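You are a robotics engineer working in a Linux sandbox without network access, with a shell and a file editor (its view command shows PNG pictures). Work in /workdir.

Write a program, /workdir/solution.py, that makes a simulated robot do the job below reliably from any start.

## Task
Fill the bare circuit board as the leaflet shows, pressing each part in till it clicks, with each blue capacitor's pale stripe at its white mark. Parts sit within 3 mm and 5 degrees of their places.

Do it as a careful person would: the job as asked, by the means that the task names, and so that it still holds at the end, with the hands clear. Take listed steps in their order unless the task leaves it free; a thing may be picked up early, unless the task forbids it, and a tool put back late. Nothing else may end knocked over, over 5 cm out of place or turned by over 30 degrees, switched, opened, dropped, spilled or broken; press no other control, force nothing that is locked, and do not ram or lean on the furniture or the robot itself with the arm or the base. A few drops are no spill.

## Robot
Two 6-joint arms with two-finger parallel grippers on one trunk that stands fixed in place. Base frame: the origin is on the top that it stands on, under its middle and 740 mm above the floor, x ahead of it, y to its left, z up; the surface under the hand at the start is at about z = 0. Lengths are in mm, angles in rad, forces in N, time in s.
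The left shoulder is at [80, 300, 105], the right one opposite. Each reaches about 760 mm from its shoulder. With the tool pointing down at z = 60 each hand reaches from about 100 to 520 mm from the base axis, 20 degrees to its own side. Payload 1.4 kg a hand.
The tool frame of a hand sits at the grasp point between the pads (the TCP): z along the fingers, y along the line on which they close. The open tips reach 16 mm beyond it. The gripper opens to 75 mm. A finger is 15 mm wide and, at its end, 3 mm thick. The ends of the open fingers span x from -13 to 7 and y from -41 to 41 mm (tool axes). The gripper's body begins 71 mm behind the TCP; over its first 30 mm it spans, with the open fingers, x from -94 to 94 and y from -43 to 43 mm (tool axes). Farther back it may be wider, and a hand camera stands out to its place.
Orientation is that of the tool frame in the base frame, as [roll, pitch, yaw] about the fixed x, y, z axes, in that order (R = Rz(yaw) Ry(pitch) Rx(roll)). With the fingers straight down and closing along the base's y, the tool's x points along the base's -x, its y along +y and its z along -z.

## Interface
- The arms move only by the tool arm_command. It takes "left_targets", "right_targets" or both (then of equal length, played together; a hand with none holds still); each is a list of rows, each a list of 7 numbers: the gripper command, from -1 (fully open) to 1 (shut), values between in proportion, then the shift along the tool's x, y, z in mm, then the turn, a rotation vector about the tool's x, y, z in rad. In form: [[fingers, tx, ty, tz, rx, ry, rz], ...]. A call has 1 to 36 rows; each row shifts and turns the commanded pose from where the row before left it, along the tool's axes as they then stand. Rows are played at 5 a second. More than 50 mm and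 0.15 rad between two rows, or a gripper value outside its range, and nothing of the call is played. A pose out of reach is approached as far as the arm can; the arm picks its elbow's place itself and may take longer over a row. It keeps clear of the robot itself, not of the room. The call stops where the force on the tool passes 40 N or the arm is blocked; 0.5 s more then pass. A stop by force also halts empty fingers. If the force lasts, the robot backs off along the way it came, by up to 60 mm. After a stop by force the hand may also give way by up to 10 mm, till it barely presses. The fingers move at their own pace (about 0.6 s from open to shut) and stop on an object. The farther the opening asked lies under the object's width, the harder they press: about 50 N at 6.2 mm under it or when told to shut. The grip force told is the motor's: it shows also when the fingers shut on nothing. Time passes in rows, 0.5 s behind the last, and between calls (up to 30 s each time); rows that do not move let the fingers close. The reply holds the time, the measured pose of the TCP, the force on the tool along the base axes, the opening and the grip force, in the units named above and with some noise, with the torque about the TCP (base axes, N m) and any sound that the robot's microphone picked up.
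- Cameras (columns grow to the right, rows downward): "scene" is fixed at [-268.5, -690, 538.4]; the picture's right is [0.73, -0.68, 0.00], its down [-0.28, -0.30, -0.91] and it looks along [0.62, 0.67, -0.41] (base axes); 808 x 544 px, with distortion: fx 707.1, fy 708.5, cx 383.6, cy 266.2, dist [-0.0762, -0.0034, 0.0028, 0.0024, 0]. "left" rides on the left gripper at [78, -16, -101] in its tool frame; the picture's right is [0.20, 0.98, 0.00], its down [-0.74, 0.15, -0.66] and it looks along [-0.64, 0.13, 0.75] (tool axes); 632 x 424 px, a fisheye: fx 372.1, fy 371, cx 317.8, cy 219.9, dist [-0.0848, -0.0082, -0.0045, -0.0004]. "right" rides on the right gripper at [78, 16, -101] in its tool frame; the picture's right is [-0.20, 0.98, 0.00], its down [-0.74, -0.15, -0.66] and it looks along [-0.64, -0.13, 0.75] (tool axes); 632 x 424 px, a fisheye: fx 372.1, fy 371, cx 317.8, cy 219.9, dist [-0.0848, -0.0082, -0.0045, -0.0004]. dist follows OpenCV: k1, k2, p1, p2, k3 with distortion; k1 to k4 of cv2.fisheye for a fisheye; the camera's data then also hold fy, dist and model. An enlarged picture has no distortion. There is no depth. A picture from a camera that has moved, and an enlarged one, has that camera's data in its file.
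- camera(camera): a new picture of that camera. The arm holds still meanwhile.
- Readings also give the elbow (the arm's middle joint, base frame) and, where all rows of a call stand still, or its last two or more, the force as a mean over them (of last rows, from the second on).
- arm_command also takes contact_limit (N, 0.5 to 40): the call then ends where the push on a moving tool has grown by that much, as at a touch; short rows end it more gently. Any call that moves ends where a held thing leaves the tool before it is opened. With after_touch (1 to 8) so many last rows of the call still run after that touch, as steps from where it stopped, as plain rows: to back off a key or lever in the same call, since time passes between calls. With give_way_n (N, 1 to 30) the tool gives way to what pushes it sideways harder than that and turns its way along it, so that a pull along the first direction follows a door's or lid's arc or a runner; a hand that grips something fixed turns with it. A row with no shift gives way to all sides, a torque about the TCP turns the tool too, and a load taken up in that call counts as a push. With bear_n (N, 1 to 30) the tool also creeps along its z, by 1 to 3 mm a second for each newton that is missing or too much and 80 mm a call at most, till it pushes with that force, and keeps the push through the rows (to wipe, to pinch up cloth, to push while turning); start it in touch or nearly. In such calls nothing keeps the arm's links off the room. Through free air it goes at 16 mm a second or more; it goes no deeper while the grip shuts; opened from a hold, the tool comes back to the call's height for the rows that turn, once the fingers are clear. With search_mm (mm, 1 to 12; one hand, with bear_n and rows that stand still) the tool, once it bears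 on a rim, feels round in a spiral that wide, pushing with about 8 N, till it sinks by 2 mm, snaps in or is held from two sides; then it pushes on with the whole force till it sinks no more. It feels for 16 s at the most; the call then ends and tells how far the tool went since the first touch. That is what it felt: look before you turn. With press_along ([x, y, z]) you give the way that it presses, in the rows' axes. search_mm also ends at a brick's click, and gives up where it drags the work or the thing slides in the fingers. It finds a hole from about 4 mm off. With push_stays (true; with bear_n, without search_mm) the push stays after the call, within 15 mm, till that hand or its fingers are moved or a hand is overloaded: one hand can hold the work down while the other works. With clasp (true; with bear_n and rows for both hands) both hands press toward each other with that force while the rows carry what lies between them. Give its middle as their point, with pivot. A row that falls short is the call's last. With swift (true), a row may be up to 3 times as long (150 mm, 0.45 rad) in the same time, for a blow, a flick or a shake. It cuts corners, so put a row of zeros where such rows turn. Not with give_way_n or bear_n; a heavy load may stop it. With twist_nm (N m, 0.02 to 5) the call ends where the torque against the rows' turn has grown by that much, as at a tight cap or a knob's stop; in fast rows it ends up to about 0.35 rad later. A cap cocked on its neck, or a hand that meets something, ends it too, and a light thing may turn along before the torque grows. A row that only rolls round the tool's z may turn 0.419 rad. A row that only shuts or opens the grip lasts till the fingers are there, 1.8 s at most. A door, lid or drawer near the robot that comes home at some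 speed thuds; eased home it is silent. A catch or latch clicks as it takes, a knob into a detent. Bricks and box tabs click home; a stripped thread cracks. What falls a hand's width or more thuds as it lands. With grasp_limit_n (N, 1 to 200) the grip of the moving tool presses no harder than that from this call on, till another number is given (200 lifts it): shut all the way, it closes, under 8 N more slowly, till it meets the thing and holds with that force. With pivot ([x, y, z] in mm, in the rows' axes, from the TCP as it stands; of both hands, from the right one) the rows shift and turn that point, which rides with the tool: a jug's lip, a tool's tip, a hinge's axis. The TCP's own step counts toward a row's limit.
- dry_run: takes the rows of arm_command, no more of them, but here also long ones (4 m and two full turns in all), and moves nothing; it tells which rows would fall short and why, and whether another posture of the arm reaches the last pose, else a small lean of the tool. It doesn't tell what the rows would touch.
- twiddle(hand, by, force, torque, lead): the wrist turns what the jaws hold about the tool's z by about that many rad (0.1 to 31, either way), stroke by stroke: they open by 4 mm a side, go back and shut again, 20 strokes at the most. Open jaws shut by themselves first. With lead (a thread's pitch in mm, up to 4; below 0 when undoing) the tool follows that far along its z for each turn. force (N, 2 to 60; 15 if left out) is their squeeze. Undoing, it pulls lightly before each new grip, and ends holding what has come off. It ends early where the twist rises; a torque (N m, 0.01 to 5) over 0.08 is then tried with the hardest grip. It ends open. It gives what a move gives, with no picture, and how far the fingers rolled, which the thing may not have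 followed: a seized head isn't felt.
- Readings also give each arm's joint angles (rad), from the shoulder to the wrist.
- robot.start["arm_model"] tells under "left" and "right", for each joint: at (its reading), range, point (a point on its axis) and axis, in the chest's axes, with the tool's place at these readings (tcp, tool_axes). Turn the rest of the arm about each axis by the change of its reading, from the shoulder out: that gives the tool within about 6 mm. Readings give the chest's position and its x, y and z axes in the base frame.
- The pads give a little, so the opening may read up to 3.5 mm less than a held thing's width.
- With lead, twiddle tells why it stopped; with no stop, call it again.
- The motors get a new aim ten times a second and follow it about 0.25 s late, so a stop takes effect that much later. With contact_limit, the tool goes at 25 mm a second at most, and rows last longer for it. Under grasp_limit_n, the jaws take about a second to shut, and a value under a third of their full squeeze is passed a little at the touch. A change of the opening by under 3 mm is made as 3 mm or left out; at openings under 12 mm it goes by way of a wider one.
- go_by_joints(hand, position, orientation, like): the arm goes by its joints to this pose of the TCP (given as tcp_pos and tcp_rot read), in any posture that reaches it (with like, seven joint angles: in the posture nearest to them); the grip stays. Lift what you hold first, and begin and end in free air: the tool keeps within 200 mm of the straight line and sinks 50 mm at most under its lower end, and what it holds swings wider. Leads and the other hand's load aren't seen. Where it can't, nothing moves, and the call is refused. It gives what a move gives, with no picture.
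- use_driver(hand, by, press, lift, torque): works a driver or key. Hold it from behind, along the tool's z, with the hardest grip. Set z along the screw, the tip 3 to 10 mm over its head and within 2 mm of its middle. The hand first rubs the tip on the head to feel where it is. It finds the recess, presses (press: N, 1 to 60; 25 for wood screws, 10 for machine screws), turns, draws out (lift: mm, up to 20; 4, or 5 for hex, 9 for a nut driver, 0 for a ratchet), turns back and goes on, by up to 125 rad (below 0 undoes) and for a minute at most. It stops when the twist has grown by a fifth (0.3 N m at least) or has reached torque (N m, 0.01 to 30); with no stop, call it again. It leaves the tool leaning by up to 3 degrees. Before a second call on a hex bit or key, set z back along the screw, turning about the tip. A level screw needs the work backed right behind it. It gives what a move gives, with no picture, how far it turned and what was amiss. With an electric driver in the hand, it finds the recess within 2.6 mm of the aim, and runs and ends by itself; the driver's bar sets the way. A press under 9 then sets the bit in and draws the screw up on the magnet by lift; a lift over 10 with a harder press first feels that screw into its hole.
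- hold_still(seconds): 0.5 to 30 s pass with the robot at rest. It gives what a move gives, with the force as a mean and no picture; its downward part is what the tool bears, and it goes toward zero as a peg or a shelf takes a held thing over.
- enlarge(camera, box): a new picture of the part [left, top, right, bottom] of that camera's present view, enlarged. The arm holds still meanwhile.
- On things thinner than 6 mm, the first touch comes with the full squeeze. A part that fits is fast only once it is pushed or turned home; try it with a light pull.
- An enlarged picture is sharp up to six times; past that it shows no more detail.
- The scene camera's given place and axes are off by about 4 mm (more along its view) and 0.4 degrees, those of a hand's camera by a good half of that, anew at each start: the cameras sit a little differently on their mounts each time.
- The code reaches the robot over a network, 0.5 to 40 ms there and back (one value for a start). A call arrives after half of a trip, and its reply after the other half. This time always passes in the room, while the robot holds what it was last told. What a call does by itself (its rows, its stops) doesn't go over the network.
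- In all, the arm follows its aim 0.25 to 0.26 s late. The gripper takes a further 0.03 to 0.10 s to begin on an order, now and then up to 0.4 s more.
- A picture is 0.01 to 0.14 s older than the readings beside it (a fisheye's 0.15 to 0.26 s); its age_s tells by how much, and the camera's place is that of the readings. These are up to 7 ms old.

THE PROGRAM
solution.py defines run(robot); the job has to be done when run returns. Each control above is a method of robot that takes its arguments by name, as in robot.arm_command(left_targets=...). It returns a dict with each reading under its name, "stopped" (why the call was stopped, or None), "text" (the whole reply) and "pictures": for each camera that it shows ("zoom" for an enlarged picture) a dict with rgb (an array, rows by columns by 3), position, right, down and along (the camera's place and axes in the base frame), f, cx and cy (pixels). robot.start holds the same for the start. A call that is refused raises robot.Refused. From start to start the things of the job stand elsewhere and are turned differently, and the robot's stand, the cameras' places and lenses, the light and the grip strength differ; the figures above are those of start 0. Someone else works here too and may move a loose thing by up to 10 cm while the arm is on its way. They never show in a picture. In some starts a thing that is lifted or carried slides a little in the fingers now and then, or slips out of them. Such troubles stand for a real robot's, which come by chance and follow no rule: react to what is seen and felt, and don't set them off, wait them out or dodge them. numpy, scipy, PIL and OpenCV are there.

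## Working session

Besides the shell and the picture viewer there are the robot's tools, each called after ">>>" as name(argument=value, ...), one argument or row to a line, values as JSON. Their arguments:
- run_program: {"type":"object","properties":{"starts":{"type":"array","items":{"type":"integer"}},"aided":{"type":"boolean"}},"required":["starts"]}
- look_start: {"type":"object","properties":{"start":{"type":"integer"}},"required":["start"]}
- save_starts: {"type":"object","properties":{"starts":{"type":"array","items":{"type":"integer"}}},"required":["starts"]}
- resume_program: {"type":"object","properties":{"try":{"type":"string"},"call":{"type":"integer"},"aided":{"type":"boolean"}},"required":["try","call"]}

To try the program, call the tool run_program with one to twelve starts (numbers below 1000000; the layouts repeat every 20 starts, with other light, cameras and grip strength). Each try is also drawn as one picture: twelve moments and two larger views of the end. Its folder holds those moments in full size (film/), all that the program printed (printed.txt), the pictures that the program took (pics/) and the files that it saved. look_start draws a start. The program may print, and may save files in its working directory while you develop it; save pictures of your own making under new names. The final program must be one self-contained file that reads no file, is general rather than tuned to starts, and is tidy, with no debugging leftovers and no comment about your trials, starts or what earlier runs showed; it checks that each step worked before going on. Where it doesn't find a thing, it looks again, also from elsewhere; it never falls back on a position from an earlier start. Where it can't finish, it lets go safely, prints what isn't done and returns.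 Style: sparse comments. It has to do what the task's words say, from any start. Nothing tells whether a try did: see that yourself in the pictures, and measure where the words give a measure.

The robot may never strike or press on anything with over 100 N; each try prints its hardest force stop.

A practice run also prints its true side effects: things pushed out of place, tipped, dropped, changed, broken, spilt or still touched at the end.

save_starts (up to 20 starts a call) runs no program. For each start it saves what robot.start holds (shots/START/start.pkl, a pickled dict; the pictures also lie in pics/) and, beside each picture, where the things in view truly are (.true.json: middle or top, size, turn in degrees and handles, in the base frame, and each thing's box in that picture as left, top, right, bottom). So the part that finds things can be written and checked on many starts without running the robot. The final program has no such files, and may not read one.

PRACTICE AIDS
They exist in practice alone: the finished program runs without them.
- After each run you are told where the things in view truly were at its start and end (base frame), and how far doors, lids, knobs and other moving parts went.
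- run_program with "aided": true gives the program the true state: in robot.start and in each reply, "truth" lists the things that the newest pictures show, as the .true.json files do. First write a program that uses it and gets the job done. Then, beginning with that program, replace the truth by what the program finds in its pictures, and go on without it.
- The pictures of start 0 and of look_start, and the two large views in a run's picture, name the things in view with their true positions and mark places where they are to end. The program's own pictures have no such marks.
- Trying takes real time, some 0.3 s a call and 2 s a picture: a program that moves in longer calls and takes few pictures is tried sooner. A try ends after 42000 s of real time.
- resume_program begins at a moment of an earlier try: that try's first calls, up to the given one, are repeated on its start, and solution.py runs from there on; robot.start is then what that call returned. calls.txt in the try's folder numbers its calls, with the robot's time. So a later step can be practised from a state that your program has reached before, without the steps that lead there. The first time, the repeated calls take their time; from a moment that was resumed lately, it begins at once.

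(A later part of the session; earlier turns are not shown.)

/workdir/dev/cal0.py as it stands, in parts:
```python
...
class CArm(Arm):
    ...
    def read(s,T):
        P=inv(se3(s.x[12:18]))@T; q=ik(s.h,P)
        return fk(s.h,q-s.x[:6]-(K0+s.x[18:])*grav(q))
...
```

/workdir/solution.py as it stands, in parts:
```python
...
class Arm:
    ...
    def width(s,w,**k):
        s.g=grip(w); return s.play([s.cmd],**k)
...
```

```bash
mkdir -p /workdir/src && cd /workdir
cat > src/a_math.py <<'E'
"""Fill the circuit board: find each part, turn it upright between the two hands, and press it home.

The world frame is the board's: x away from the robot, y to its left, z up from the mat; lengths in mm.
"""
import itertools

import cv2
import numpy as np
from scipy import ndimage
from scipy.optimize import least_squares
from scipy.spatial import ConvexHull
from scipy.spatial.transform import Rotation

X, Y, Z = range(3)
UP = np.array([0., 0., 1.])
RANDOM = np.random.default_rng(0)


# ---------------------------------------------------------------- poses

def pose(rotation=np.eye(3), position=(0, 0, 0)):
    rotation, position = np.asarray(rotation, float), np.asarray(position, float)
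    out = np.zeros(np.broadcast_shapes(rotation.shape[:-2], position.shape[:-1]) + (4, 4))
    out[..., :3, :3], out[..., :3, 3], out[..., 3, 3] = rotation, position, 1
    return out


def shift(x=0, y=0, z=0):
    return pose(position=np.stack(np.broadcast_arrays(x, y, z), -1))


def turn(axis, angle):
    out = np.broadcast_to(np.eye(4), np.shape(angle) + (4, 4)).copy()
    i, j, c, s = (axis + 1) % 3, (axis + 2) % 3, np.cos(angle), np.sin(angle)
    out[..., i, i], out[..., i, j], out[..., j, i], out[..., j, j] = c, -s, s, c
    return out


def inv(T):
    back = np.swapaxes(T[..., :3, :3], -1, -2)
    return pose(back, -(back @ T[..., :3, 3:])[..., 0])


def exp6(v):
    v = np.array(v, float)
    return pose(Rotation.from_rotvec(v[..., 3:].reshape(-1, 3)).as_matrix().reshape(v.shape[:-1] + (3, 3)), v[..., :3])


def log6(T):
    spin = Rotation.from_matrix(T[..., :3, :3].reshape(-1, 3, 3)).as_rotvec()
    return np.concatenate([T[..., :3, 3], spin.reshape(T.shape[:-2] + (3,))], -1)


def about(point, twist):
    """The world motion that shifts and turns about a point."""
    return pose(position=point) @ exp6(twist) @ pose(position=-np.asarray(point))


def twist_at(point, motion):
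    return log6(pose(position=-np.asarray(point)) @ motion @ pose(position=point))


def apply(T, points):
    points = np.asarray(points)
    if points.ndim == 1:
        return T[..., :3, :3] @ points + T[..., :3, 3]
    return points @ np.swapaxes(T[..., :3, :3], -1, -2) + T[..., None, :3, 3]


def norm(v):
    return np.sqrt(np.einsum('...i,...i', v, v))


def unit(v):
    v = np.asarray(v, float)
    return v / (norm(v)[..., None] + 1e-12)


def angle_between(A, B):
    return np.arccos(np.clip(((A[..., :3, :3] * B[..., :3, :3]).sum((-1, -2)) - 1) / 2, -1, 1))


def grid(*axes):
    return np.stack(np.meshgrid(*axes, indexing='ij'), -1).reshape(-1, len(axes))


# ---------------------------------------------------------------- shapes

class Solid:
    """A convex piece of one colour."""

    def __init__(self, corners, paint, outlined=True):
        corners = np.asarray(corners, float)
        hull = ConvexHull(corners)
        first = (np.abs(hull.equations[:, None] - hull.equations).max(2) < 1e-4).argmax(1)
        self.planes = hull.equations[np.unique(first)].astype(np.float32)
        self.corners, self.paint, self.outlined = corners[hull.vertices], paint, outlined
        self.low, self.high = corners.min(0), corners.max(0)
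        self.centre = (self.low + self.high) / 2
        self.radius = norm(self.corners - self.centre).max()
        self.triangles = [(corners[t], e[:3]) for t, e in zip(hull.simplices, hull.equations)]
        self.edges = [(*corners[np.delete(hull.simplices[i], k)], hull.equations[i, :3], hull.equations[j, :3])
                      for i, row in enumerate(hull.neighbors) for k, j in enumerate(row) if first[i] < first[j]]

    def distance(self, points):
        return (self.planes[:, :3] @ points.T + self.planes[:, 3:]).max(0)


def box(xs, ys, zs, paint, outlined=True):
    return Solid(grid(*[(-s / 2, s / 2) if np.isscalar(s) else s for s in (xs, ys, zs)]), paint, outlined)


def circle(radius, z=0, x=0, y=0, sides=32):
    a = np.arange(sides) * 2 * np.pi / sides
    return np.stack([x + radius * np.cos(a), y + radius * np.sin(a), z + 0 * a], 1)


def rectangle(length, width, z=0, x=0, y=0):
    return np.array([(x + i * length / 2, y + j * width / 2, z) for i, j in ((1, 1), (-1, 1), (-1, -1), (1, -1))])


def lathe(profile, paint, T=np.eye(4), sides=32):
    return Solid(apply(T, np.concatenate([circle(r, z, sides=sides) for r, z in profile])), paint)


def outline(loop, normal=UP, bright=0):
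    """Printed edges round an anticlockwise loop; bright is 1 where the inside is the lighter, -1 where the darker."""
    return [(a, b, np.array(normal, float), bright) for a, b in zip(loop, np.roll(loop, -1, 0))]


class Body:
    """Solids and printed edges, sampled for matching with pictures and for collision checks."""

    def __init__(self, solids, marks=(), step=2.5, repaint=None):
        self.solids = solids
        self.corners = np.concatenate([s.corners for s in solids])
        self.centre = (self.corners.min(0) + self.corners.max(0)) / 2
        self.radius = norm(self.corners - self.centre).max()
        self.marks, self.step, self.repaint = marks, step, repaint
        self._edges = self._skin = None

    def buried(self, points, depth):
        return np.min([s.distance(points) for s in self.solids], 0) < -depth

    @property
    def edges(self):
        """Rows of point, direction, the two faces' normals, length, sharpness and polarity."""
        if self._edges is None:
            lines = [(*e, e[2] @ e[3] < .8, 0) for s in self.solids if s.outlined for e in s.edges]
            lines += [(a, b, n, n, True, bright) for a, b, n, bright in self.marks]
            rows = []
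            for a, b, n1, n2, sharp, bright in lines:
                length = norm(b - a)
                count = int(np.clip(np.round(length / self.step), 1, 40))
                rows += [np.r_[a + (b - a) * (k + .5) / count, (b - a) / length, n1, n2,
                               min(length / count, 1.5 * self.step), sharp, bright] for k in range(count)]
            rows = np.array(rows)
            self._edges = rows[~self.buried(rows[:, :3], .05)]
        return self._edges

    @property
    def skin(self):
        """Surface points with their normals, areas and paints."""
        if self._skin is None:
            faces = [(t, n, s.paint) for s in self.solids for t, n in s.triangles]
            corners = np.array([f[0] for f in faces])
            ends = np.cumsum(norm(np.cross(corners[:, 1] - corners[:, 0], corners[:, 2] - corners[:, 0])) / 2)
            k = np.arange(int(np.clip(ends[-1] / 5, 250, 700)))
            which = np.searchsorted(ends, (k + .5) / len(k) * ends[-1])
            a, b = np.sqrt(k * .7548777 % 1)[:, None], (k * .5698403 % 1)[:, None]
            points = (1 - a) * corners[which, 0] + a * (1 - b) * corners[which, 1] + a * b * corners[which, 2]
            normals = np.array([faces[i][1] for i in which])
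            paints = np.array([faces[i][2] for i in which], object)
            if self.repaint:
                self.repaint(points, paints)
            keep = ~self.buried(points + .2 * normals, 0)
            self._skin = points[keep], normals[keep], ends[-1] / len(k), paints[keep]
        return self._skin


def cast(scene, origin, rays):
    """Distance along each unit ray to the first solid of the scene, that solid's paint, and its body's index."""
    rays = rays.astype(np.float32)
    depth, paint, owner = np.full(len(rays), 1e4, np.float32), np.zeros(len(rays), int), np.full(len(rays), -1)

    def towards(directions, offset, radius):
        return directions @ offset.astype(np.float32) > (np.sqrt(offset @ offset - radius ** 2)
                                                         if offset @ offset > radius ** 2 else -1e9)

    for index, (body, T) in enumerate(scene):
        near = np.flatnonzero(towards(rays, apply(T, body.centre) - origin, body.radius))
        if not len(near):
            continue
        start, local = apply(inv(T), origin), rays[near] @ T[:3, :3].astype(np.float32)
        for solid in body.solids:
            some = np.flatnonzero(towards(local, solid.centre - start, solid.radius))
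            height = (solid.planes[:, :3] @ start + solid.planes[:, 3]).astype(np.float32)
            if not len(some) or height.max() <= 0:
                continue
            rate = solid.planes[:, :3] @ local[some].T
            front = height > 0
            enter = (height[front, None] / np.maximum(-rate[front], 1e-9)).max(0)
            leave = (-height[~front, None] / np.maximum(rate[~front], 1e-9)).min(0)
            hit = (enter < leave) & (enter < depth[near[some]])
            where = near[some[hit]]
            depth[where], paint[where], owner[where] = enter[hit], PAINTS.index(solid.paint), index
    return depth, paint, owner


def in_sight(scene, origin, points, slack=.4):
    return cast(scene, origin, unit(points - origin))[0] > norm(points - origin) - slack


def clearance(scene, points, radii=0., most=10.):
    """Least gap between the scene and each set of balls (..., n, 3), up to a limit."""
    shape = points.shape[:-1]
    flat = points.reshape(-1, 3).astype(np.float32)
    radii = np.broadcast_to(np.float32(radii), shape).ravel()
    gap = np.full(len(flat), most, np.float32)
    for body, T in scene:
        corners = apply(T, body.corners)
        near = np.flatnonzero(flat[:, Z] - radii < corners[:, Z].max() + most)
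        for axis in (X, Y):
            value, reach = flat[near, axis], radii[near] + most
            near = near[(value > corners[:, axis].min() - reach) & (value < corners[:, axis].max() + reach)]
        if not len(near):
            continue
        local, reach = apply(inv(T).astype(np.float32), flat[near]), radii[near] + most
        columns = np.ascontiguousarray(local.T)
        low, high = columns.min(1) - reach.max(), columns.max(1) + reach.max()
        for solid in body.solids:
            if (solid.low > high).any() or (solid.high < low).any():
                continue
            middle, half = np.float32(solid.centre)[:, None], np.float32(solid.high - solid.low)[:, None] / 2
            some = np.flatnonzero((np.abs(columns - middle) - half).max(0) < reach)
            if len(some):
                where = near[some]
                gap[where] = np.minimum(gap[where], solid.distance(local[some]) - radii[where])
    return gap.reshape(shape).min(-1)
E
cat > src/b_world.py <<'E'


# ---------------------------------------------------------------- the kit

PAINTS = ['other', 'mat', 'pallet', 'navy', 'board', 'robot', 'brass',
          'white', 'metal', 'red', 'yellow', 'black', 'coil', 'blue', 'stripe']
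PALLET_TOP, BOARD_TOP, PIN = 15., 34., 6.


class Kind:
    """A sort of part. Its frame has z up from the board, x across its thickness and y along its width."""

    def __init__(self, name, size, solids, pins=(), marks=(), repaint=None):
        self.name, self.size, self.pins = name, np.array(size, float), np.array(pins, float).reshape(-1, 2)
        legs = [lathe([(.9, 0), (.9, 2 - PIN), (.25, -PIN)], 'metal', shift(x, y), 8) for x, y in pins]
        self.body = Body(solids + legs, marks, repaint=repaint)
        self.bulk = Body(solids)
        self.middle = np.array([0, 0, size[Z] / 2])
        self.paints = sorted(set(self.body.skin[3]) - {'other'})


def block(name, size, paint, pins, marks=()):
    return Kind(name, size, [box(size[X], size[Y], (0, size[Z]), paint)], pins, marks)


def header(name, width, paint, pitch):
    return block(name, (10, width, 12), paint, [(0, -pitch / 2), (0, pitch / 2)], outline(rectangle(8, width - 2, 12)))


def paint_capacitor(points, paints):
    paints[(points[:, X] < 0) & (np.abs(points[:, Y]) < -.4 * points[:, X])] = 'stripe'
    paints[(np.hypot(points[:, X], points[:, Y]) < 15) & (points[:, Z] > 49)] = 'other'
    paints[points[:, Z] < .1] = 'other'


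def paint_choke(points, paints):
    paints[(np.hypot(points[:, Y], points[:, Z] - 19) < 7)] = 'other'


FUSE = Kind('fuse', (10, 38, 10),
            [lathe([(r, a), (r, b)], paint, shift(z=5) @ turn(X, np.pi / 2), 20)
             for r, a, b, paint in ((5, -19, -10, 'metal'), (4.7, -10, 10, 'white'), (5, 10, 19, 'metal'))])
RED = header('red header', 12, 'red', 5)
WHITE = header('white header', 20, 'white', 12)
FILM = block('film capacitor', (11, 26, 20), 'yellow', [(0, -10), (0, 10)])
RELAY = block('relay', (27, 32, 20), 'black', [(8, 11), (-8, 11), (0, -11)])
RESISTOR = block('resistor', (10, 14, 24), 'white', [(0, -3.5), (0, 3.5)])
RECTIFIER = Kind('rectifier', (15, 30, 32),
                 [box((-7.5, -1.5), 30, (0, 20), 'black'), box((-1.5, 1), 30, (0, 32), 'metal')]
                 + [box((1, 7.5), (y - .7, y + .7), (0, 32), 'metal') for y in np.linspace(-14.3, 14.3, 6)],
                 [(4.5, 0), (-4.5, 11), (-4.5, -11)])
CHOKE = Kind('choke', (22, 34, 35),
             [box(22, 34, (0, 3), 'black'),
              lathe([(12, -6.5), (16, -2.5), (16, 2.5), (12, 6.5)], 'coil', shift(z=19) @ turn(Y, np.pi / 2), 20)],
             [(0, -13), (0, 13)], repaint=paint_choke)
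CAPACITOR = Kind('capacitor', (32, 32, 50), [lathe([(16, 0), (16, 50)], 'blue')], [(-5, 0), (5, 0)],
                 [(np.array([-14.8, y, 0]), np.array([-14.8, y, 50]), unit([-14.8, y, 0]), 0) for y in (-6, 6)],
                 paint_capacitor)

CAPACITOR_ROW = (63, 21, -21, -63)
LEAFLET = [(FUSE, -46, -12), (RED, -46, -84), (WHITE, -46, 78), (FILM, -4, 22), (FILM, -4, -18), (RELAY, -4, 68),
           (RESISTOR, -46, 50), (RESISTOR, -46, 26), (RECTIFIER, -44.5, -56), (CHOKE, -4, -64),
           *[(CAPACITOR, 41, y) for y in CAPACITOR_ROW]]
KINDS = list(dict.fromkeys(kind for kind, _, _ in LEAFLET))
NESTS = ([(85, y, 31.5, 21.5) for y in (160, 230, -160, -230)] + [(-10, y, 13.5, 33.5) for y in (235, -235)]
         + [(-10, 160, 25.5, 33.5), (-10, -160, 13.5, 39.5), (-110, 255, 13.5, 20.5), (-110, 205, 13.5, 20.5),
            (-110, 150, 13.5, 25.5), (-110, -150, 13.5, 18.5), (-110, -215, 21.5, 33.5)])


def silkscreen():
    """Loops of the board's print from the outermost inwards, each with 1 where it is light inside, else -1."""
    loops = []
    for kind, x, y in LEAFLET[1:]:
        for grow, bright in ((1, 1), (.3, -1)):
            loops.append((circle(16 + grow, BOARD_TOP, x, y) if kind is CAPACITOR else
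                          rectangle(*kind.size[:2] + 2 * grow, BOARD_TOP, x, y), bright))
        for px, py in kind.pins:
            loops += [(circle(r, BOARD_TOP, x + px, y + py, 10), bright) for r, bright in ((2.3, 1), (1.2, -1))]
    return loops + [(rectangle(9, 12, BOARD_TOP, 24, y), 1) for y in CAPACITOR_ROW]


def fixture():
    solids = []
    for i, j in grid((1, -1), (1, -1)):
        solids += [box((65.5 * i, 73.5 * i), (73 * j, 103.5 * j), (PALLET_TOP, 37), 'navy'),
                   box((43 * i, 65.5 * i), (95.5 * j, 103.5 * j), (PALLET_TOP, 37), 'navy')]
    for i in (1, -1):
        solids += [box((66 * i, 72 * i), 12, (PALLET_TOP, 39), 'navy'), box(12, (96.5 * i, 102.5 * i), (PALLET_TOP, 39), 'navy')]
    return solids


BOARD = Body([box(130, 190, (BOARD_TOP - 3, BOARD_TOP), 'board')] + fixture(),
             [mark for loop, bright in silkscreen() for mark in outline(loop, UP, bright)], 4)
CLIPS = Body([box((-52.5, -39.5), (y - 4.5, y + 4.5), (BOARD_TOP, 45), 'brass', False) for y in (-27.5, 3.5)])
PALLET = Body([box((-190, 370), 600, (0, PALLET_TOP), 'pallet')]
              + [box((x - a / 2, x + a / 2), (y - b / 2, y + b / 2), (PALLET_TOP, 23), 'navy') for x, y, a, b in NESTS]
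              + [box((-117.5, -102.5), (y - 4, y + 4), (PALLET_TOP, 28), 'navy', False) for y in (-257, -287)], step=4)
TENT = Body([Solid([(x, y, z) for x, z in ((164.5, 15), (261, 280), (360, 15)) for y in (-210, 210)], 'other', False)])
MAT = Body([box(2400, 2400, (-20, 0), 'mat', False)])
FURNITURE = [(body, np.eye(4)) for body in (BOARD, CLIPS, PALLET, TENT, MAT)]


# ---------------------------------------------------------------- the robot's build

SIDE = {'left': 1, 'right': -1}
LOW = np.array([-2.58, -1.535, .035, -1.535, -1.535, -2.059])
HIGH = np.array([2.58, 2.059, 3.054, 1.535, 1.535, 2.059])
WRIST_TO_TCP = np.array([44, 0, 166.3])
FLIP = turn(Y, np.pi)
TIP = 16.
FINGER_SECTIONS = [(TIP, -7.5, 3), (-14, -32, 6.5), (-36, -50, 13.5), (-56, -99, 22), (-71, -99, 22)]


def link_frames(q):
    """Shoulder, upper arm, forearm, wrist and tool frames, from the arm's foot."""
    q = np.moveaxis(q, -1, 0)
    shoulder = turn(Z, q[0]) @ shift(20)
    upper = shoulder @ turn(Y, q[1])
    fore = upper @ shift(z=264) @ turn(Y, q[2] - np.pi / 2)
    wrist = fore @ shift(245, 0, 60) @ turn(Y, q[3] - np.pi / 2)
    tool = wrist @ shift(z=-74) @ turn(X, q[4]) @ turn(Z, q[5]) @ FLIP @ shift(*WRIST_TO_TCP)
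    return shoulder, upper, fore, wrist, tool


def forward(q):
    return link_frames(q)[-1]


def backward(T):
    """Joint angles for tool poses given from the arm's foot; nan where out of reach."""
    x, y, z = np.moveaxis(apply(T, -WRIST_TO_TCP), -1, 0)
    swing = np.arctan2(y, x)
    M = turn(Z, -swing) @ T @ FLIP
    pitch = np.arctan2(M[..., 0, 2], M[..., 2, 2])
    r, z = np.hypot(x, y) - 20 + 74 * np.sin(pitch), z + 74 * np.cos(pitch)
    span = np.hypot(r, z)
    cosine = (264 ** 2 + span ** 2 - 245 ** 2 - 60 ** 2) / (2 * 264 * span)
    lift = np.arctan2(r, z) - np.arccos(np.where(np.abs(cosine) < 1, cosine, np.nan))
    fore = np.arctan2(264 * np.cos(lift) - z, r - 264 * np.sin(lift)) + np.arctan2(60, 245)
    return np.stack([swing, lift, fore - lift + np.pi / 2, pitch - fore + np.pi / 2,
                     np.arcsin(np.clip(-M[..., 1, 2], -1, 1)), np.arctan2(M[..., 1, 0], M[..., 1, 1])], -1)


def jacobian(q, point=np.zeros(3)):
    """Motion of a point of the tool, and the tool's turn, for each joint."""
    T = forward(q)
    return twist_at(apply(T, point), forward(q + 1e-5 * np.eye(6)) @ inv(T)).T / 1e-5


def slack(q):
    return np.nan_to_num(np.minimum(q - LOW, HIGH - q).min(-1), nan=-9)


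def finger_section(z):
    zs, backs, thicknesses = np.array(FINGER_SECTIONS)[::-1].T
    return np.interp(z, zs, backs), np.interp(z, zs, thicknesses)


def finger_points():
    points = []
    for z, step in ((16, 3.4), (12.5, 4), (9, 5), (5, 5), (0, 6), (-6, 7), (-14, 8), (-24, 11), (-36, 14), (-46, 18), (-56, 22)):
        back, thickness = finger_section(z)
        points += [(x, y, z) for x in np.linspace(back, 6.5, int((6.5 - back) / step) + 2) for y in (0, thickness)]
    return np.array(points)


FINGER = Body([Solid([(x, y, z) for z, back, thickness in pair for x in (back, 6.5) for y in (0, thickness)], 'robot')
               for pair in zip(FINGER_SECTIONS, FINGER_SECTIONS[1:])])
FINGERS = {1: FINGER, -1: Body([Solid(s.corners * [1, -1, 1], 'robot') for s in FINGER.solids])}
FINGER_POINTS = finger_points()
LINKS = [Body([box(84, 84, (-105, 45), 'robot')]), Body([box(80, 84, (0, 305), 'robot')]),
         Body([box((-42, 285), 76, (0, 100), 'robot')]), Body([box((-42, 78), 76, (-108, 40), 'robot')])]
LINK_BALLS = [np.zeros((0, 3)), grid([0], [0], [80, 140, 200, 264]), grid([0, 60, 120, 180, 245], [0], [55]),
              grid([0, 40], [0], [-74, -30])]


def palm(camera):
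    """The gripper's body with its camera, as solids and as balls."""
    lens = camera[:3, 3] - 10 * camera[:3, 2]
    strut = np.linspace((-16, lens[Y] / 2, -122), lens + (0, 0, -8), 7)
    body = Body([box((-99, 8), 98, (-92, -70), 'robot'), lathe([(31, -170), (31, -90)], 'robot', shift(-44), 10),
                 Solid(np.concatenate([grid(*[(-7, 7)] * 3) + end for end in strut[[0, -1]]]), 'robot'),
                 Solid(apply(camera, grid((-17, 17), (-17, 17), (-30, -1))), 'robot')])
    balls = [(*p, 13) for p in grid(np.linspace(-89, -2, 6), np.linspace(-39, 39, 5), [-81])]
    balls += [(-44, 0, z, 34) for z in (-105, -135)] + [(*p, 10) for p in strut] + [(*lens, 25)]
    return body, np.array(balls)
E
cat > src/c_vision.py <<'E'


# ---------------------------------------------------------------- pictures

def sample(image, pixels):
    flat = pixels.reshape(-1, pixels.shape[-2], 2).astype(np.float32)
    values = cv2.remap(image, flat, None, cv2.INTER_LINEAR, borderMode=cv2.BORDER_REPLICATE)
    return values.reshape(pixels.shape[:-1] + image.shape[2:])


def blur(image, sigma):
    return cv2.GaussianBlur(image, (0, 0), sigma)


class View:
    """A picture with its camera's pose, how sure that pose is, and what of the robot stood in it."""

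    def __init__(self, picture, T=np.eye(4), robot=()):
        self.rgb, self.T, self.robot = picture['rgb'], T, list(robot)
        self.focus = np.array([picture['f'], picture.get('fy', picture['f'])])
        self.middle = np.array([picture['cx'], picture['cy']])
        self.size = np.array(self.rgb.shape[1::-1])
        self.bend = picture['dist'] if picture.get('model') == 'fisheye' else None
        self.sureness = np.diag(1 / np.repeat([.8, .003], 3) ** 2)
        self.cache = {}

    @property
    def eye(self):
        return self.T[:3, 3]

    def bent(self, angle):
        return angle * np.polyval([*self.bend[::-1], 1], angle * angle)

    def project_local(self, points):
        flat, depth = points[..., :2], points[..., 2]
        if self.bend is None:
            return flat / np.maximum(depth, 1)[..., None] * self.focus + self.middle
        off = norm(flat) + 1e-9
        return flat * (self.bent(np.minimum(np.arctan2(off, depth), 1.35)) / off)[..., None] * self.focus + self.middle

    def project(self, points):
        return self.project_local((points - self.eye) @ self.T[:3, :3])

    def rays(self, pixels):
        flat = (pixels - self.middle) / self.focus
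        if self.bend is not None:
            angles, off = np.linspace(0, 1.35, 200), norm(flat) + 1e-9
            flat = flat * (np.tan(np.interp(off, self.bent(angles), angles)) / off)[..., None]
        return unit(np.concatenate([flat, np.ones(flat.shape[:-1] + (1,))], -1)) @ self.T[:3, :3].T

    def holds(self, pixels, border=3):
        inside = ((pixels > border) & (pixels < self.size - 1 - border)).all(-1)
        return inside if self.bend is None else inside & (norm(pixels - self.middle) < .52 * self.size[0] - border)

    def scale(self, point):
        """Pixels to the millimetre at a point."""
        ray = unit(point - self.eye)
        across = unit(np.cross(ray, self.T[:3, 0]))
        return norm(self.project(point + np.array([across, np.cross(ray, across)])) - self.project(point)).mean()

    def tone(self, sigma):
        """The picture on a scale where equal steps are about equally telling, blurred."""
        level = max(int(round(2 * np.log2(sigma))), -1)
        if level not in self.cache:
            self.cache[level] = blur(np.log(self.rgb.astype(np.float32) + 40), 2 ** (level / 2))
        return self.cache[level]


def shown_edges(view, body, T, scene, thin=1):
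    """The body's edge samples that the view shows, in world terms."""
    edges = body.edges[::thin]
    towards = unit(apply(inv(T), view.eye) - edges[:, :3])
    a, b = np.einsum('ij,ij->i', towards, edges[:, 6:9]), np.einsum('ij,ij->i', towards, edges[:, 9:12])
    lengths = edges[:, 12] * norm(np.cross(towards, edges[:, 3:6]))
    keep = ((a * b < 0) | (edges[:, 13] > 0) & (np.minimum(a, b) > .12)) & (lengths > .2 * edges[:, 12])
    points = apply(T, edges[:, :3])
    keep[keep] = view.holds(view.project(points[keep]), 5)
    points, along = points[keep], edges[keep, 3:6] @ T[:3, :3].T
    across = unit(np.cross(along, points - view.eye))
    seen = in_sight([(body, T)] + scene, view.eye, points)
    for side in (-1, 1):
        seen[seen] = in_sight(view.robot, view.eye, points[seen] + side * across[seen], 1.5)
    return points[seen], along[seen], across[seen], lengths[keep][seen], edges[keep, 14][seen]


def match_edges(view, points, along, across, lengths, bright, reach):
    """How far across each edge sample the picture's own edge lies, and how clear it is (0 to 1)."""
    centre = view.project(points)
    side, run = view.project(points + across) - centre, view.project(points + along) - centre
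    step = np.maximum(reach / 8, .5 / norm(side))
    taps = np.arange(-11, 12)
    spread = unit(run) * (lengths * norm(side))[:, None]
    pixels = (centre[:, None, None] + (side * step[:, None])[:, None, None] * taps[:, None]
              + spread[:, None, None] * np.array([-.33, 0, .33])[:, None, None])
    profile = sample(view.tone(.8 * np.median(step * norm(side))), pixels).mean(1)
    change = profile[:, 4:] + profile[:, 3:-1] - profile[:, 1:-3] - profile[:, :-4]
    strength = np.where(bright[:, None] == 0, norm(change), np.maximum(change.sum(-1) * bright[:, None], 0) / 1.7)
    inner = strength[:, 1:-1]
    clear = inner ** 2 / (inner ** 2 + .15 ** 2) * ((inner > strength[:, :-2]) & (inner >= strength[:, 2:]))
    offsets = taps[3:-3] * step[:, None]
    best = (clear * inner ** .25 * np.exp(-(offsets / np.maximum(reach, 4 * step)[:, None]) ** 2)).argmax(1)
    rows = np.arange(len(best))
    before, at, after = (strength[rows, best + k] for k in range(3))
    finer = np.clip((before - after) / np.minimum(2 * (before - 2 * at + after), -1e-6), -.5, .5)
    return offsets[rows, best] + finer * step, clear[rows, best], 1 / norm(side)


def edge_pull(view, edges, centre, reach):
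    """Normal equations for the motion about centre that lays the edges on the picture's, and their support."""
    points, _, across, lengths, _ = edges
    if len(points) < 3:
        return np.zeros((6, 6)), np.zeros(6), 0.
    offsets, clear, pixel = match_edges(view, *edges, reach)
    spread = np.hypot(.1, .45 * pixel)
    fit = clear / (1 + (offsets / np.maximum(reach / 2.5, 1.5 * spread)) ** 2) ** 2
    rows = np.concatenate([across, np.cross(points - centre, across)], 1)
    weighted = rows.T * (fit * lengths / 6 / spread ** 2)
    return weighted @ rows, weighted @ offsets, fit @ lengths / lengths.sum()


def moved_edges(edges, motion):
    points, along, across, *rest = edges
    return apply(motion, points), along @ motion[:3, :3].T, across @ motion[:3, :3].T, *rest


def anchor(view, scene, reaches=(3, 3, 2, 1.2, .8, .6)):
    """Correct the camera's pose by the edges of the board and the nests; returns how much edge agreed."""
    parts = [shown_edges(view, body, np.eye(4), scene) for body in (BOARD, PALLET)]
    edges = [np.concatenate(column) for column in zip(*parts)]
    start, total = view.T, np.zeros(6)
    for reach in reaches:
        H, pull, support = edge_pull(view, edges, view.eye, reach)
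        step = np.linalg.solve(H + view.sureness, -pull - view.sureness @ total)
        view.T, total = about(view.eye, step) @ view.T, total + step
    if support < .3:
        view.T = start
        return None
    view.sureness = view.sureness + H
    view.robot = [(body, view.T @ inv(start) @ T) if own else (body, T) for (body, T), own in zip(view.robot, view.own)]
    return H, support * edges[3].sum()


def find_board(view, margin, turns):
    """Search the picture for the board's print; returns the match's strength and the camera pose it implies."""
    def detail(image):
        return blur(image, 1.2) - blur(image, 5)

    print_ = np.zeros((130 * 8, 190 * 8), np.uint8)
    for loop, bright in silkscreen():
        cv2.fillPoly(print_, [np.int32((loop[:, 1::-1] + (95, 65)) * 8)], int(bright > 0))
    print_ = detail(cv2.resize(np.float32(print_), (190, 130), interpolation=cv2.INTER_AREA))
    xs, ys = np.arange(-65 - margin, 65 + margin) + .5, np.arange(-95 - margin, 95 + margin) + .5
    plane = sample(np.float32(view.rgb), view.project(grid(xs, ys, [BOARD_TOP]).reshape(len(xs), len(ys), 3)))
    green = blur(np.float32(blur(plane[..., 1] - 1.15 * plane[..., 0], 3) > 0), 2)
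    plane = np.clip(detail(plane[..., 0]), -12, 20) * green + RANDOM.normal(0, .7, green.shape).astype(np.float32)
    found = []
    for angle, scale in grid(turns, (.88, .94, 1, 1.06, 1.12)):
        turned = cv2.warpAffine(print_, cv2.getRotationMatrix2D((94.5, 64.5), angle, scale), (190, 130))
        _, strength, _, place = cv2.minMaxLoc(cv2.matchTemplate(plane, turned, cv2.TM_CCORR_NORMED))
        found.append((strength, angle, scale, place))
    strength, angle, scale, (column, row) = max(found)
    motion = shift(row - margin, column - margin) @ turn(Z, np.radians(angle))
    camera = inv(motion) @ view.T
    camera[:3, 3] = (camera[:3, 3] - BOARD_TOP * UP) / scale + BOARD_TOP * UP
    return strength, camera
E
cat > build.sh <<'E'
#!/bin/sh
# ./build.sh [dev files...] -> solution.py
cd /workdir && cat src/*.py "$@" > solution.py
E
chmod +x build.sh
cat > dev/lib.py <<'E'
import glob,pickle,time,sys,os,json
exec(''.join(open(f).read() for f in sorted(glob.glob('/workdir/src/*.py'))))
np.set_printoptions(precision=2,suppress=True,linewidth=170)
def draw(view,items,scene=(),k=1,img=None,col=(255,0,255)):
    im=cv2.resize(view.rgb,None,fx=k,fy=k,interpolation=cv2.INTER_CUBIC) if img is None else img
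    for body,T in items:
        p,al,ac,ln,br=shown_edges(view,body,T,list(scene))
        if not len(p): continue
        a=(view.project(p-al*ln[:,None]*.22)+.5)*k-.5; b=(view.project(p+al*ln[:,None]*.22)+.5)*k-.5
        for u,v in zip(a,b): cv2.line(im,tuple(np.int32(u*16)),tuple(np.int32(v*16)),col,1,cv2.LINE_AA,4)
    return im
def sheet(ims,cols,path='/workdir/a.png',size=None):
    if size: ims=[cv2.resize(i,None,fx=size/max(i.shape[:2]),fy=size/max(i.shape[:2]),interpolation=cv2.INTER_AREA) for i in ims]
    H=max(i.shape[0] for i in ims); W=max(i.shape[1] for i in ims); out=np.zeros((H*-(-len(ims)//cols),W*cols,3),np.uint8)
    for n,i in enumerate(ims): out[n//cols*H:n//cols*H+i.shape[0],n%cols*W:n%cols*W+i.shape[1]]=i
    cv2.imwrite(path,out[...,::-1])
def label(im,s):
    im=np.ascontiguousarray(im); cv2.putText(im,s,(5,22),0,.7,(0,0,0),4); cv2.putText(im,s,(5,22),0,.7,(255,255,0),1); return im
E
cat > dev/t.py <<'E'
exec(open('/workdir/dev/lib.py').read())
d=pickle.load(open('/workdir/runs/013_start3/log.pkl','rb')); B=d['B'].copy(); B[2,3]=0
ims=[]
for n,e in enumerate(d['log']):
    v=e['v']; V=View(dict(rgb=v['rgb'],f=v['f'],fy=v['fy'],cx=v['cx'],cy=v['cy'],model=v['model'],dist=v['d']),inv(B)@v['T']); V.own=[]
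    if e['tag']!='wide': continue
    T0=V.T; t=time.time(); r=anchor(V,FURNITURE); print(n,v['ok'],None if r is None else round(r[1]),twist_at(V.eye,V.T@inv(T0))*[1,1,1,1e3,1e3,1e3],round(time.time()-t,2))
    ims.append(draw(V,FURNITURE[:3],FURNITURE,2)[:520])
sheet([ims[i] for i in (2,8,10)],1)
E
python3 dev/t.py
```

```text
0 True None [0. 0. 0. 0. 0. 0.] 0.1Traceback (most recent call last):
  File "/workdir/dev/t.py", line 8, in <module>
    ims.append(draw(V,FURNITURE[:3],FURNITURE,2)[:520])
               ~~~~^^^^^^^^^^^^^^^^^^^^^^^^^^^^^
  File "<string>", line 7, in draw
  File "<string>", line 496, in shown_edges
  File "<string>", line 158, in edges
IndexError: too many indices for array: array is 1-dimensional, but 2 were indexed
```

View /workdir/a.png

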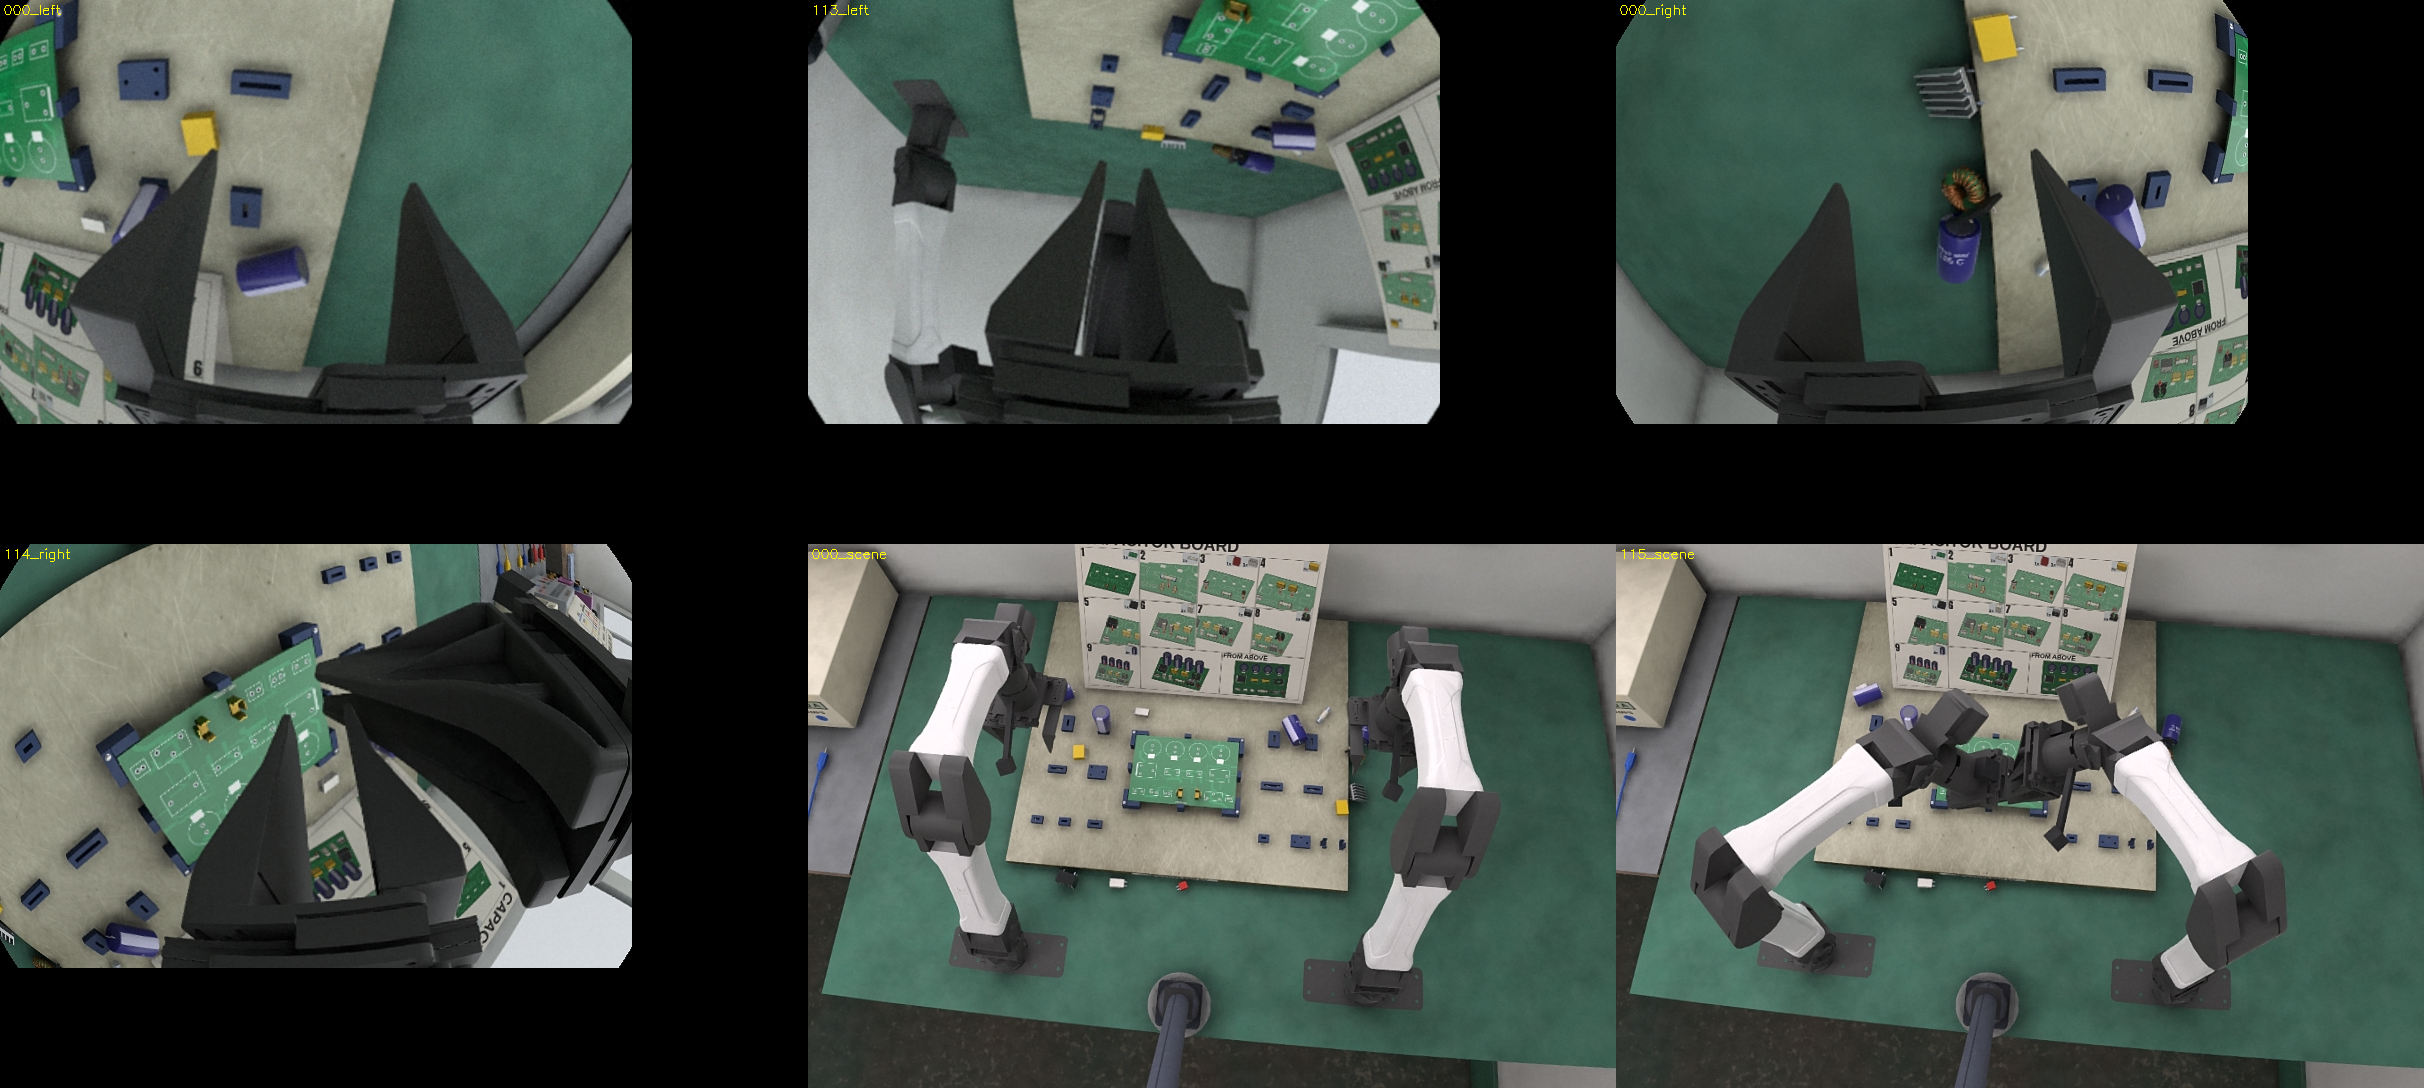

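```bash
cd /workdir && cat >> dev/lib.py <<'E'
MOUNT0={'left':exp6([78.22,-16.54,-100.32,-.5991,-.4891,1.3027]),'right':exp6([78.15,16.23,-100.26,-.5132,-.6329,1.6892])}
def old_view(d,e):
    B=d['B'].copy(); B[2,3]=0; v=e['v']; h=v['h']
    V=View(dict(rgb=v['rgb'],f=v['f'],fy=v['fy'],cx=v['cx'],cy=v['cy'],model=v['model'],dist=v['d']),inv(B)@v['T'])
    tool=V.T@inv(shift(*d['x'][h][6:9])@MOUNT0[h]@exp6([0,0,0,*d['x'][h][9:12]]))
    V.robot=[(FINGERS[s],tool@shift(y=s*v['w']/2)) for s in(1,-1)]+[(palm(MOUNT0[h])[0],tool)]; V.own=[1,1,1]
    return V
E
cat > dev/t.py <<'E'
exec(open('/workdir/dev/lib.py').read())
d=pickle.load(open('/workdir/runs/013_start3/log.pkl','rb'))
ims=[]
for n,e in enumerate(d['log']):
    if e['tag']!='wide': continue
    V=old_view(d,e)
    T0=V.T; t=time.time(); r=anchor(V,FURNITURE); print(n,e['v']['ok'],None if r is None else round(r[1]),twist_at(V.eye,V.T@inv(T0))*[1,1,1,1e3,1e3,1e3],round(time.time()-t,2))
    im=draw(V,[FURNITURE[0],FURNITURE[2]],FURNITURE,2); R=V.robot; V.robot=[]
    ims.append(draw(V,R[:2],R,2,im,(255,255,0))[:600])
sheet([ims[i] for i in (2,8)],1)
E
python3 dev/t.py
```

```text
0 True None [0. 0. 0. 0. 0. 0.] 0.09
4 False 721 [ 0.94  0.79  1.74  0.58 -7.6   3.06] 0.01
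8 True None [0. 0. 0. 0. 0. 0.] 0.04
12 False 500 [ 0.45 -0.51  0.22 -1.24 -0.6  -1.12] 0.01
16 False 209 [-0.69 -1.2   0.04 -3.06  1.91 -3.55] 0.01
20 False 497 [ 0.45  0.4   0.07 -1.07  6.23  2.62] 0.02
24 False 886 [-0.34  0.15  0.13  0.35 -3.04  0.73] 0.02
28 True 1301 [-0.32  0.04  0.06 -0.7  -0.23  0.26] 0.03
32 True 687 [-0.42  0.05  0.75 -2.41  0.24  0.92] 0.02
36 True 1258 [-0.04 -0.63  0.32  2.04  1.58  1.11] 0.03
40 True None [-0.  0.  0.  0.  0.  0.] 0.02
44 True None [-0.  0.  0.  0.  0.  0.] 0.04
48 False 200 [-0.23  0.01 -0.04  2.19  1.81  3.24] 0.01
```

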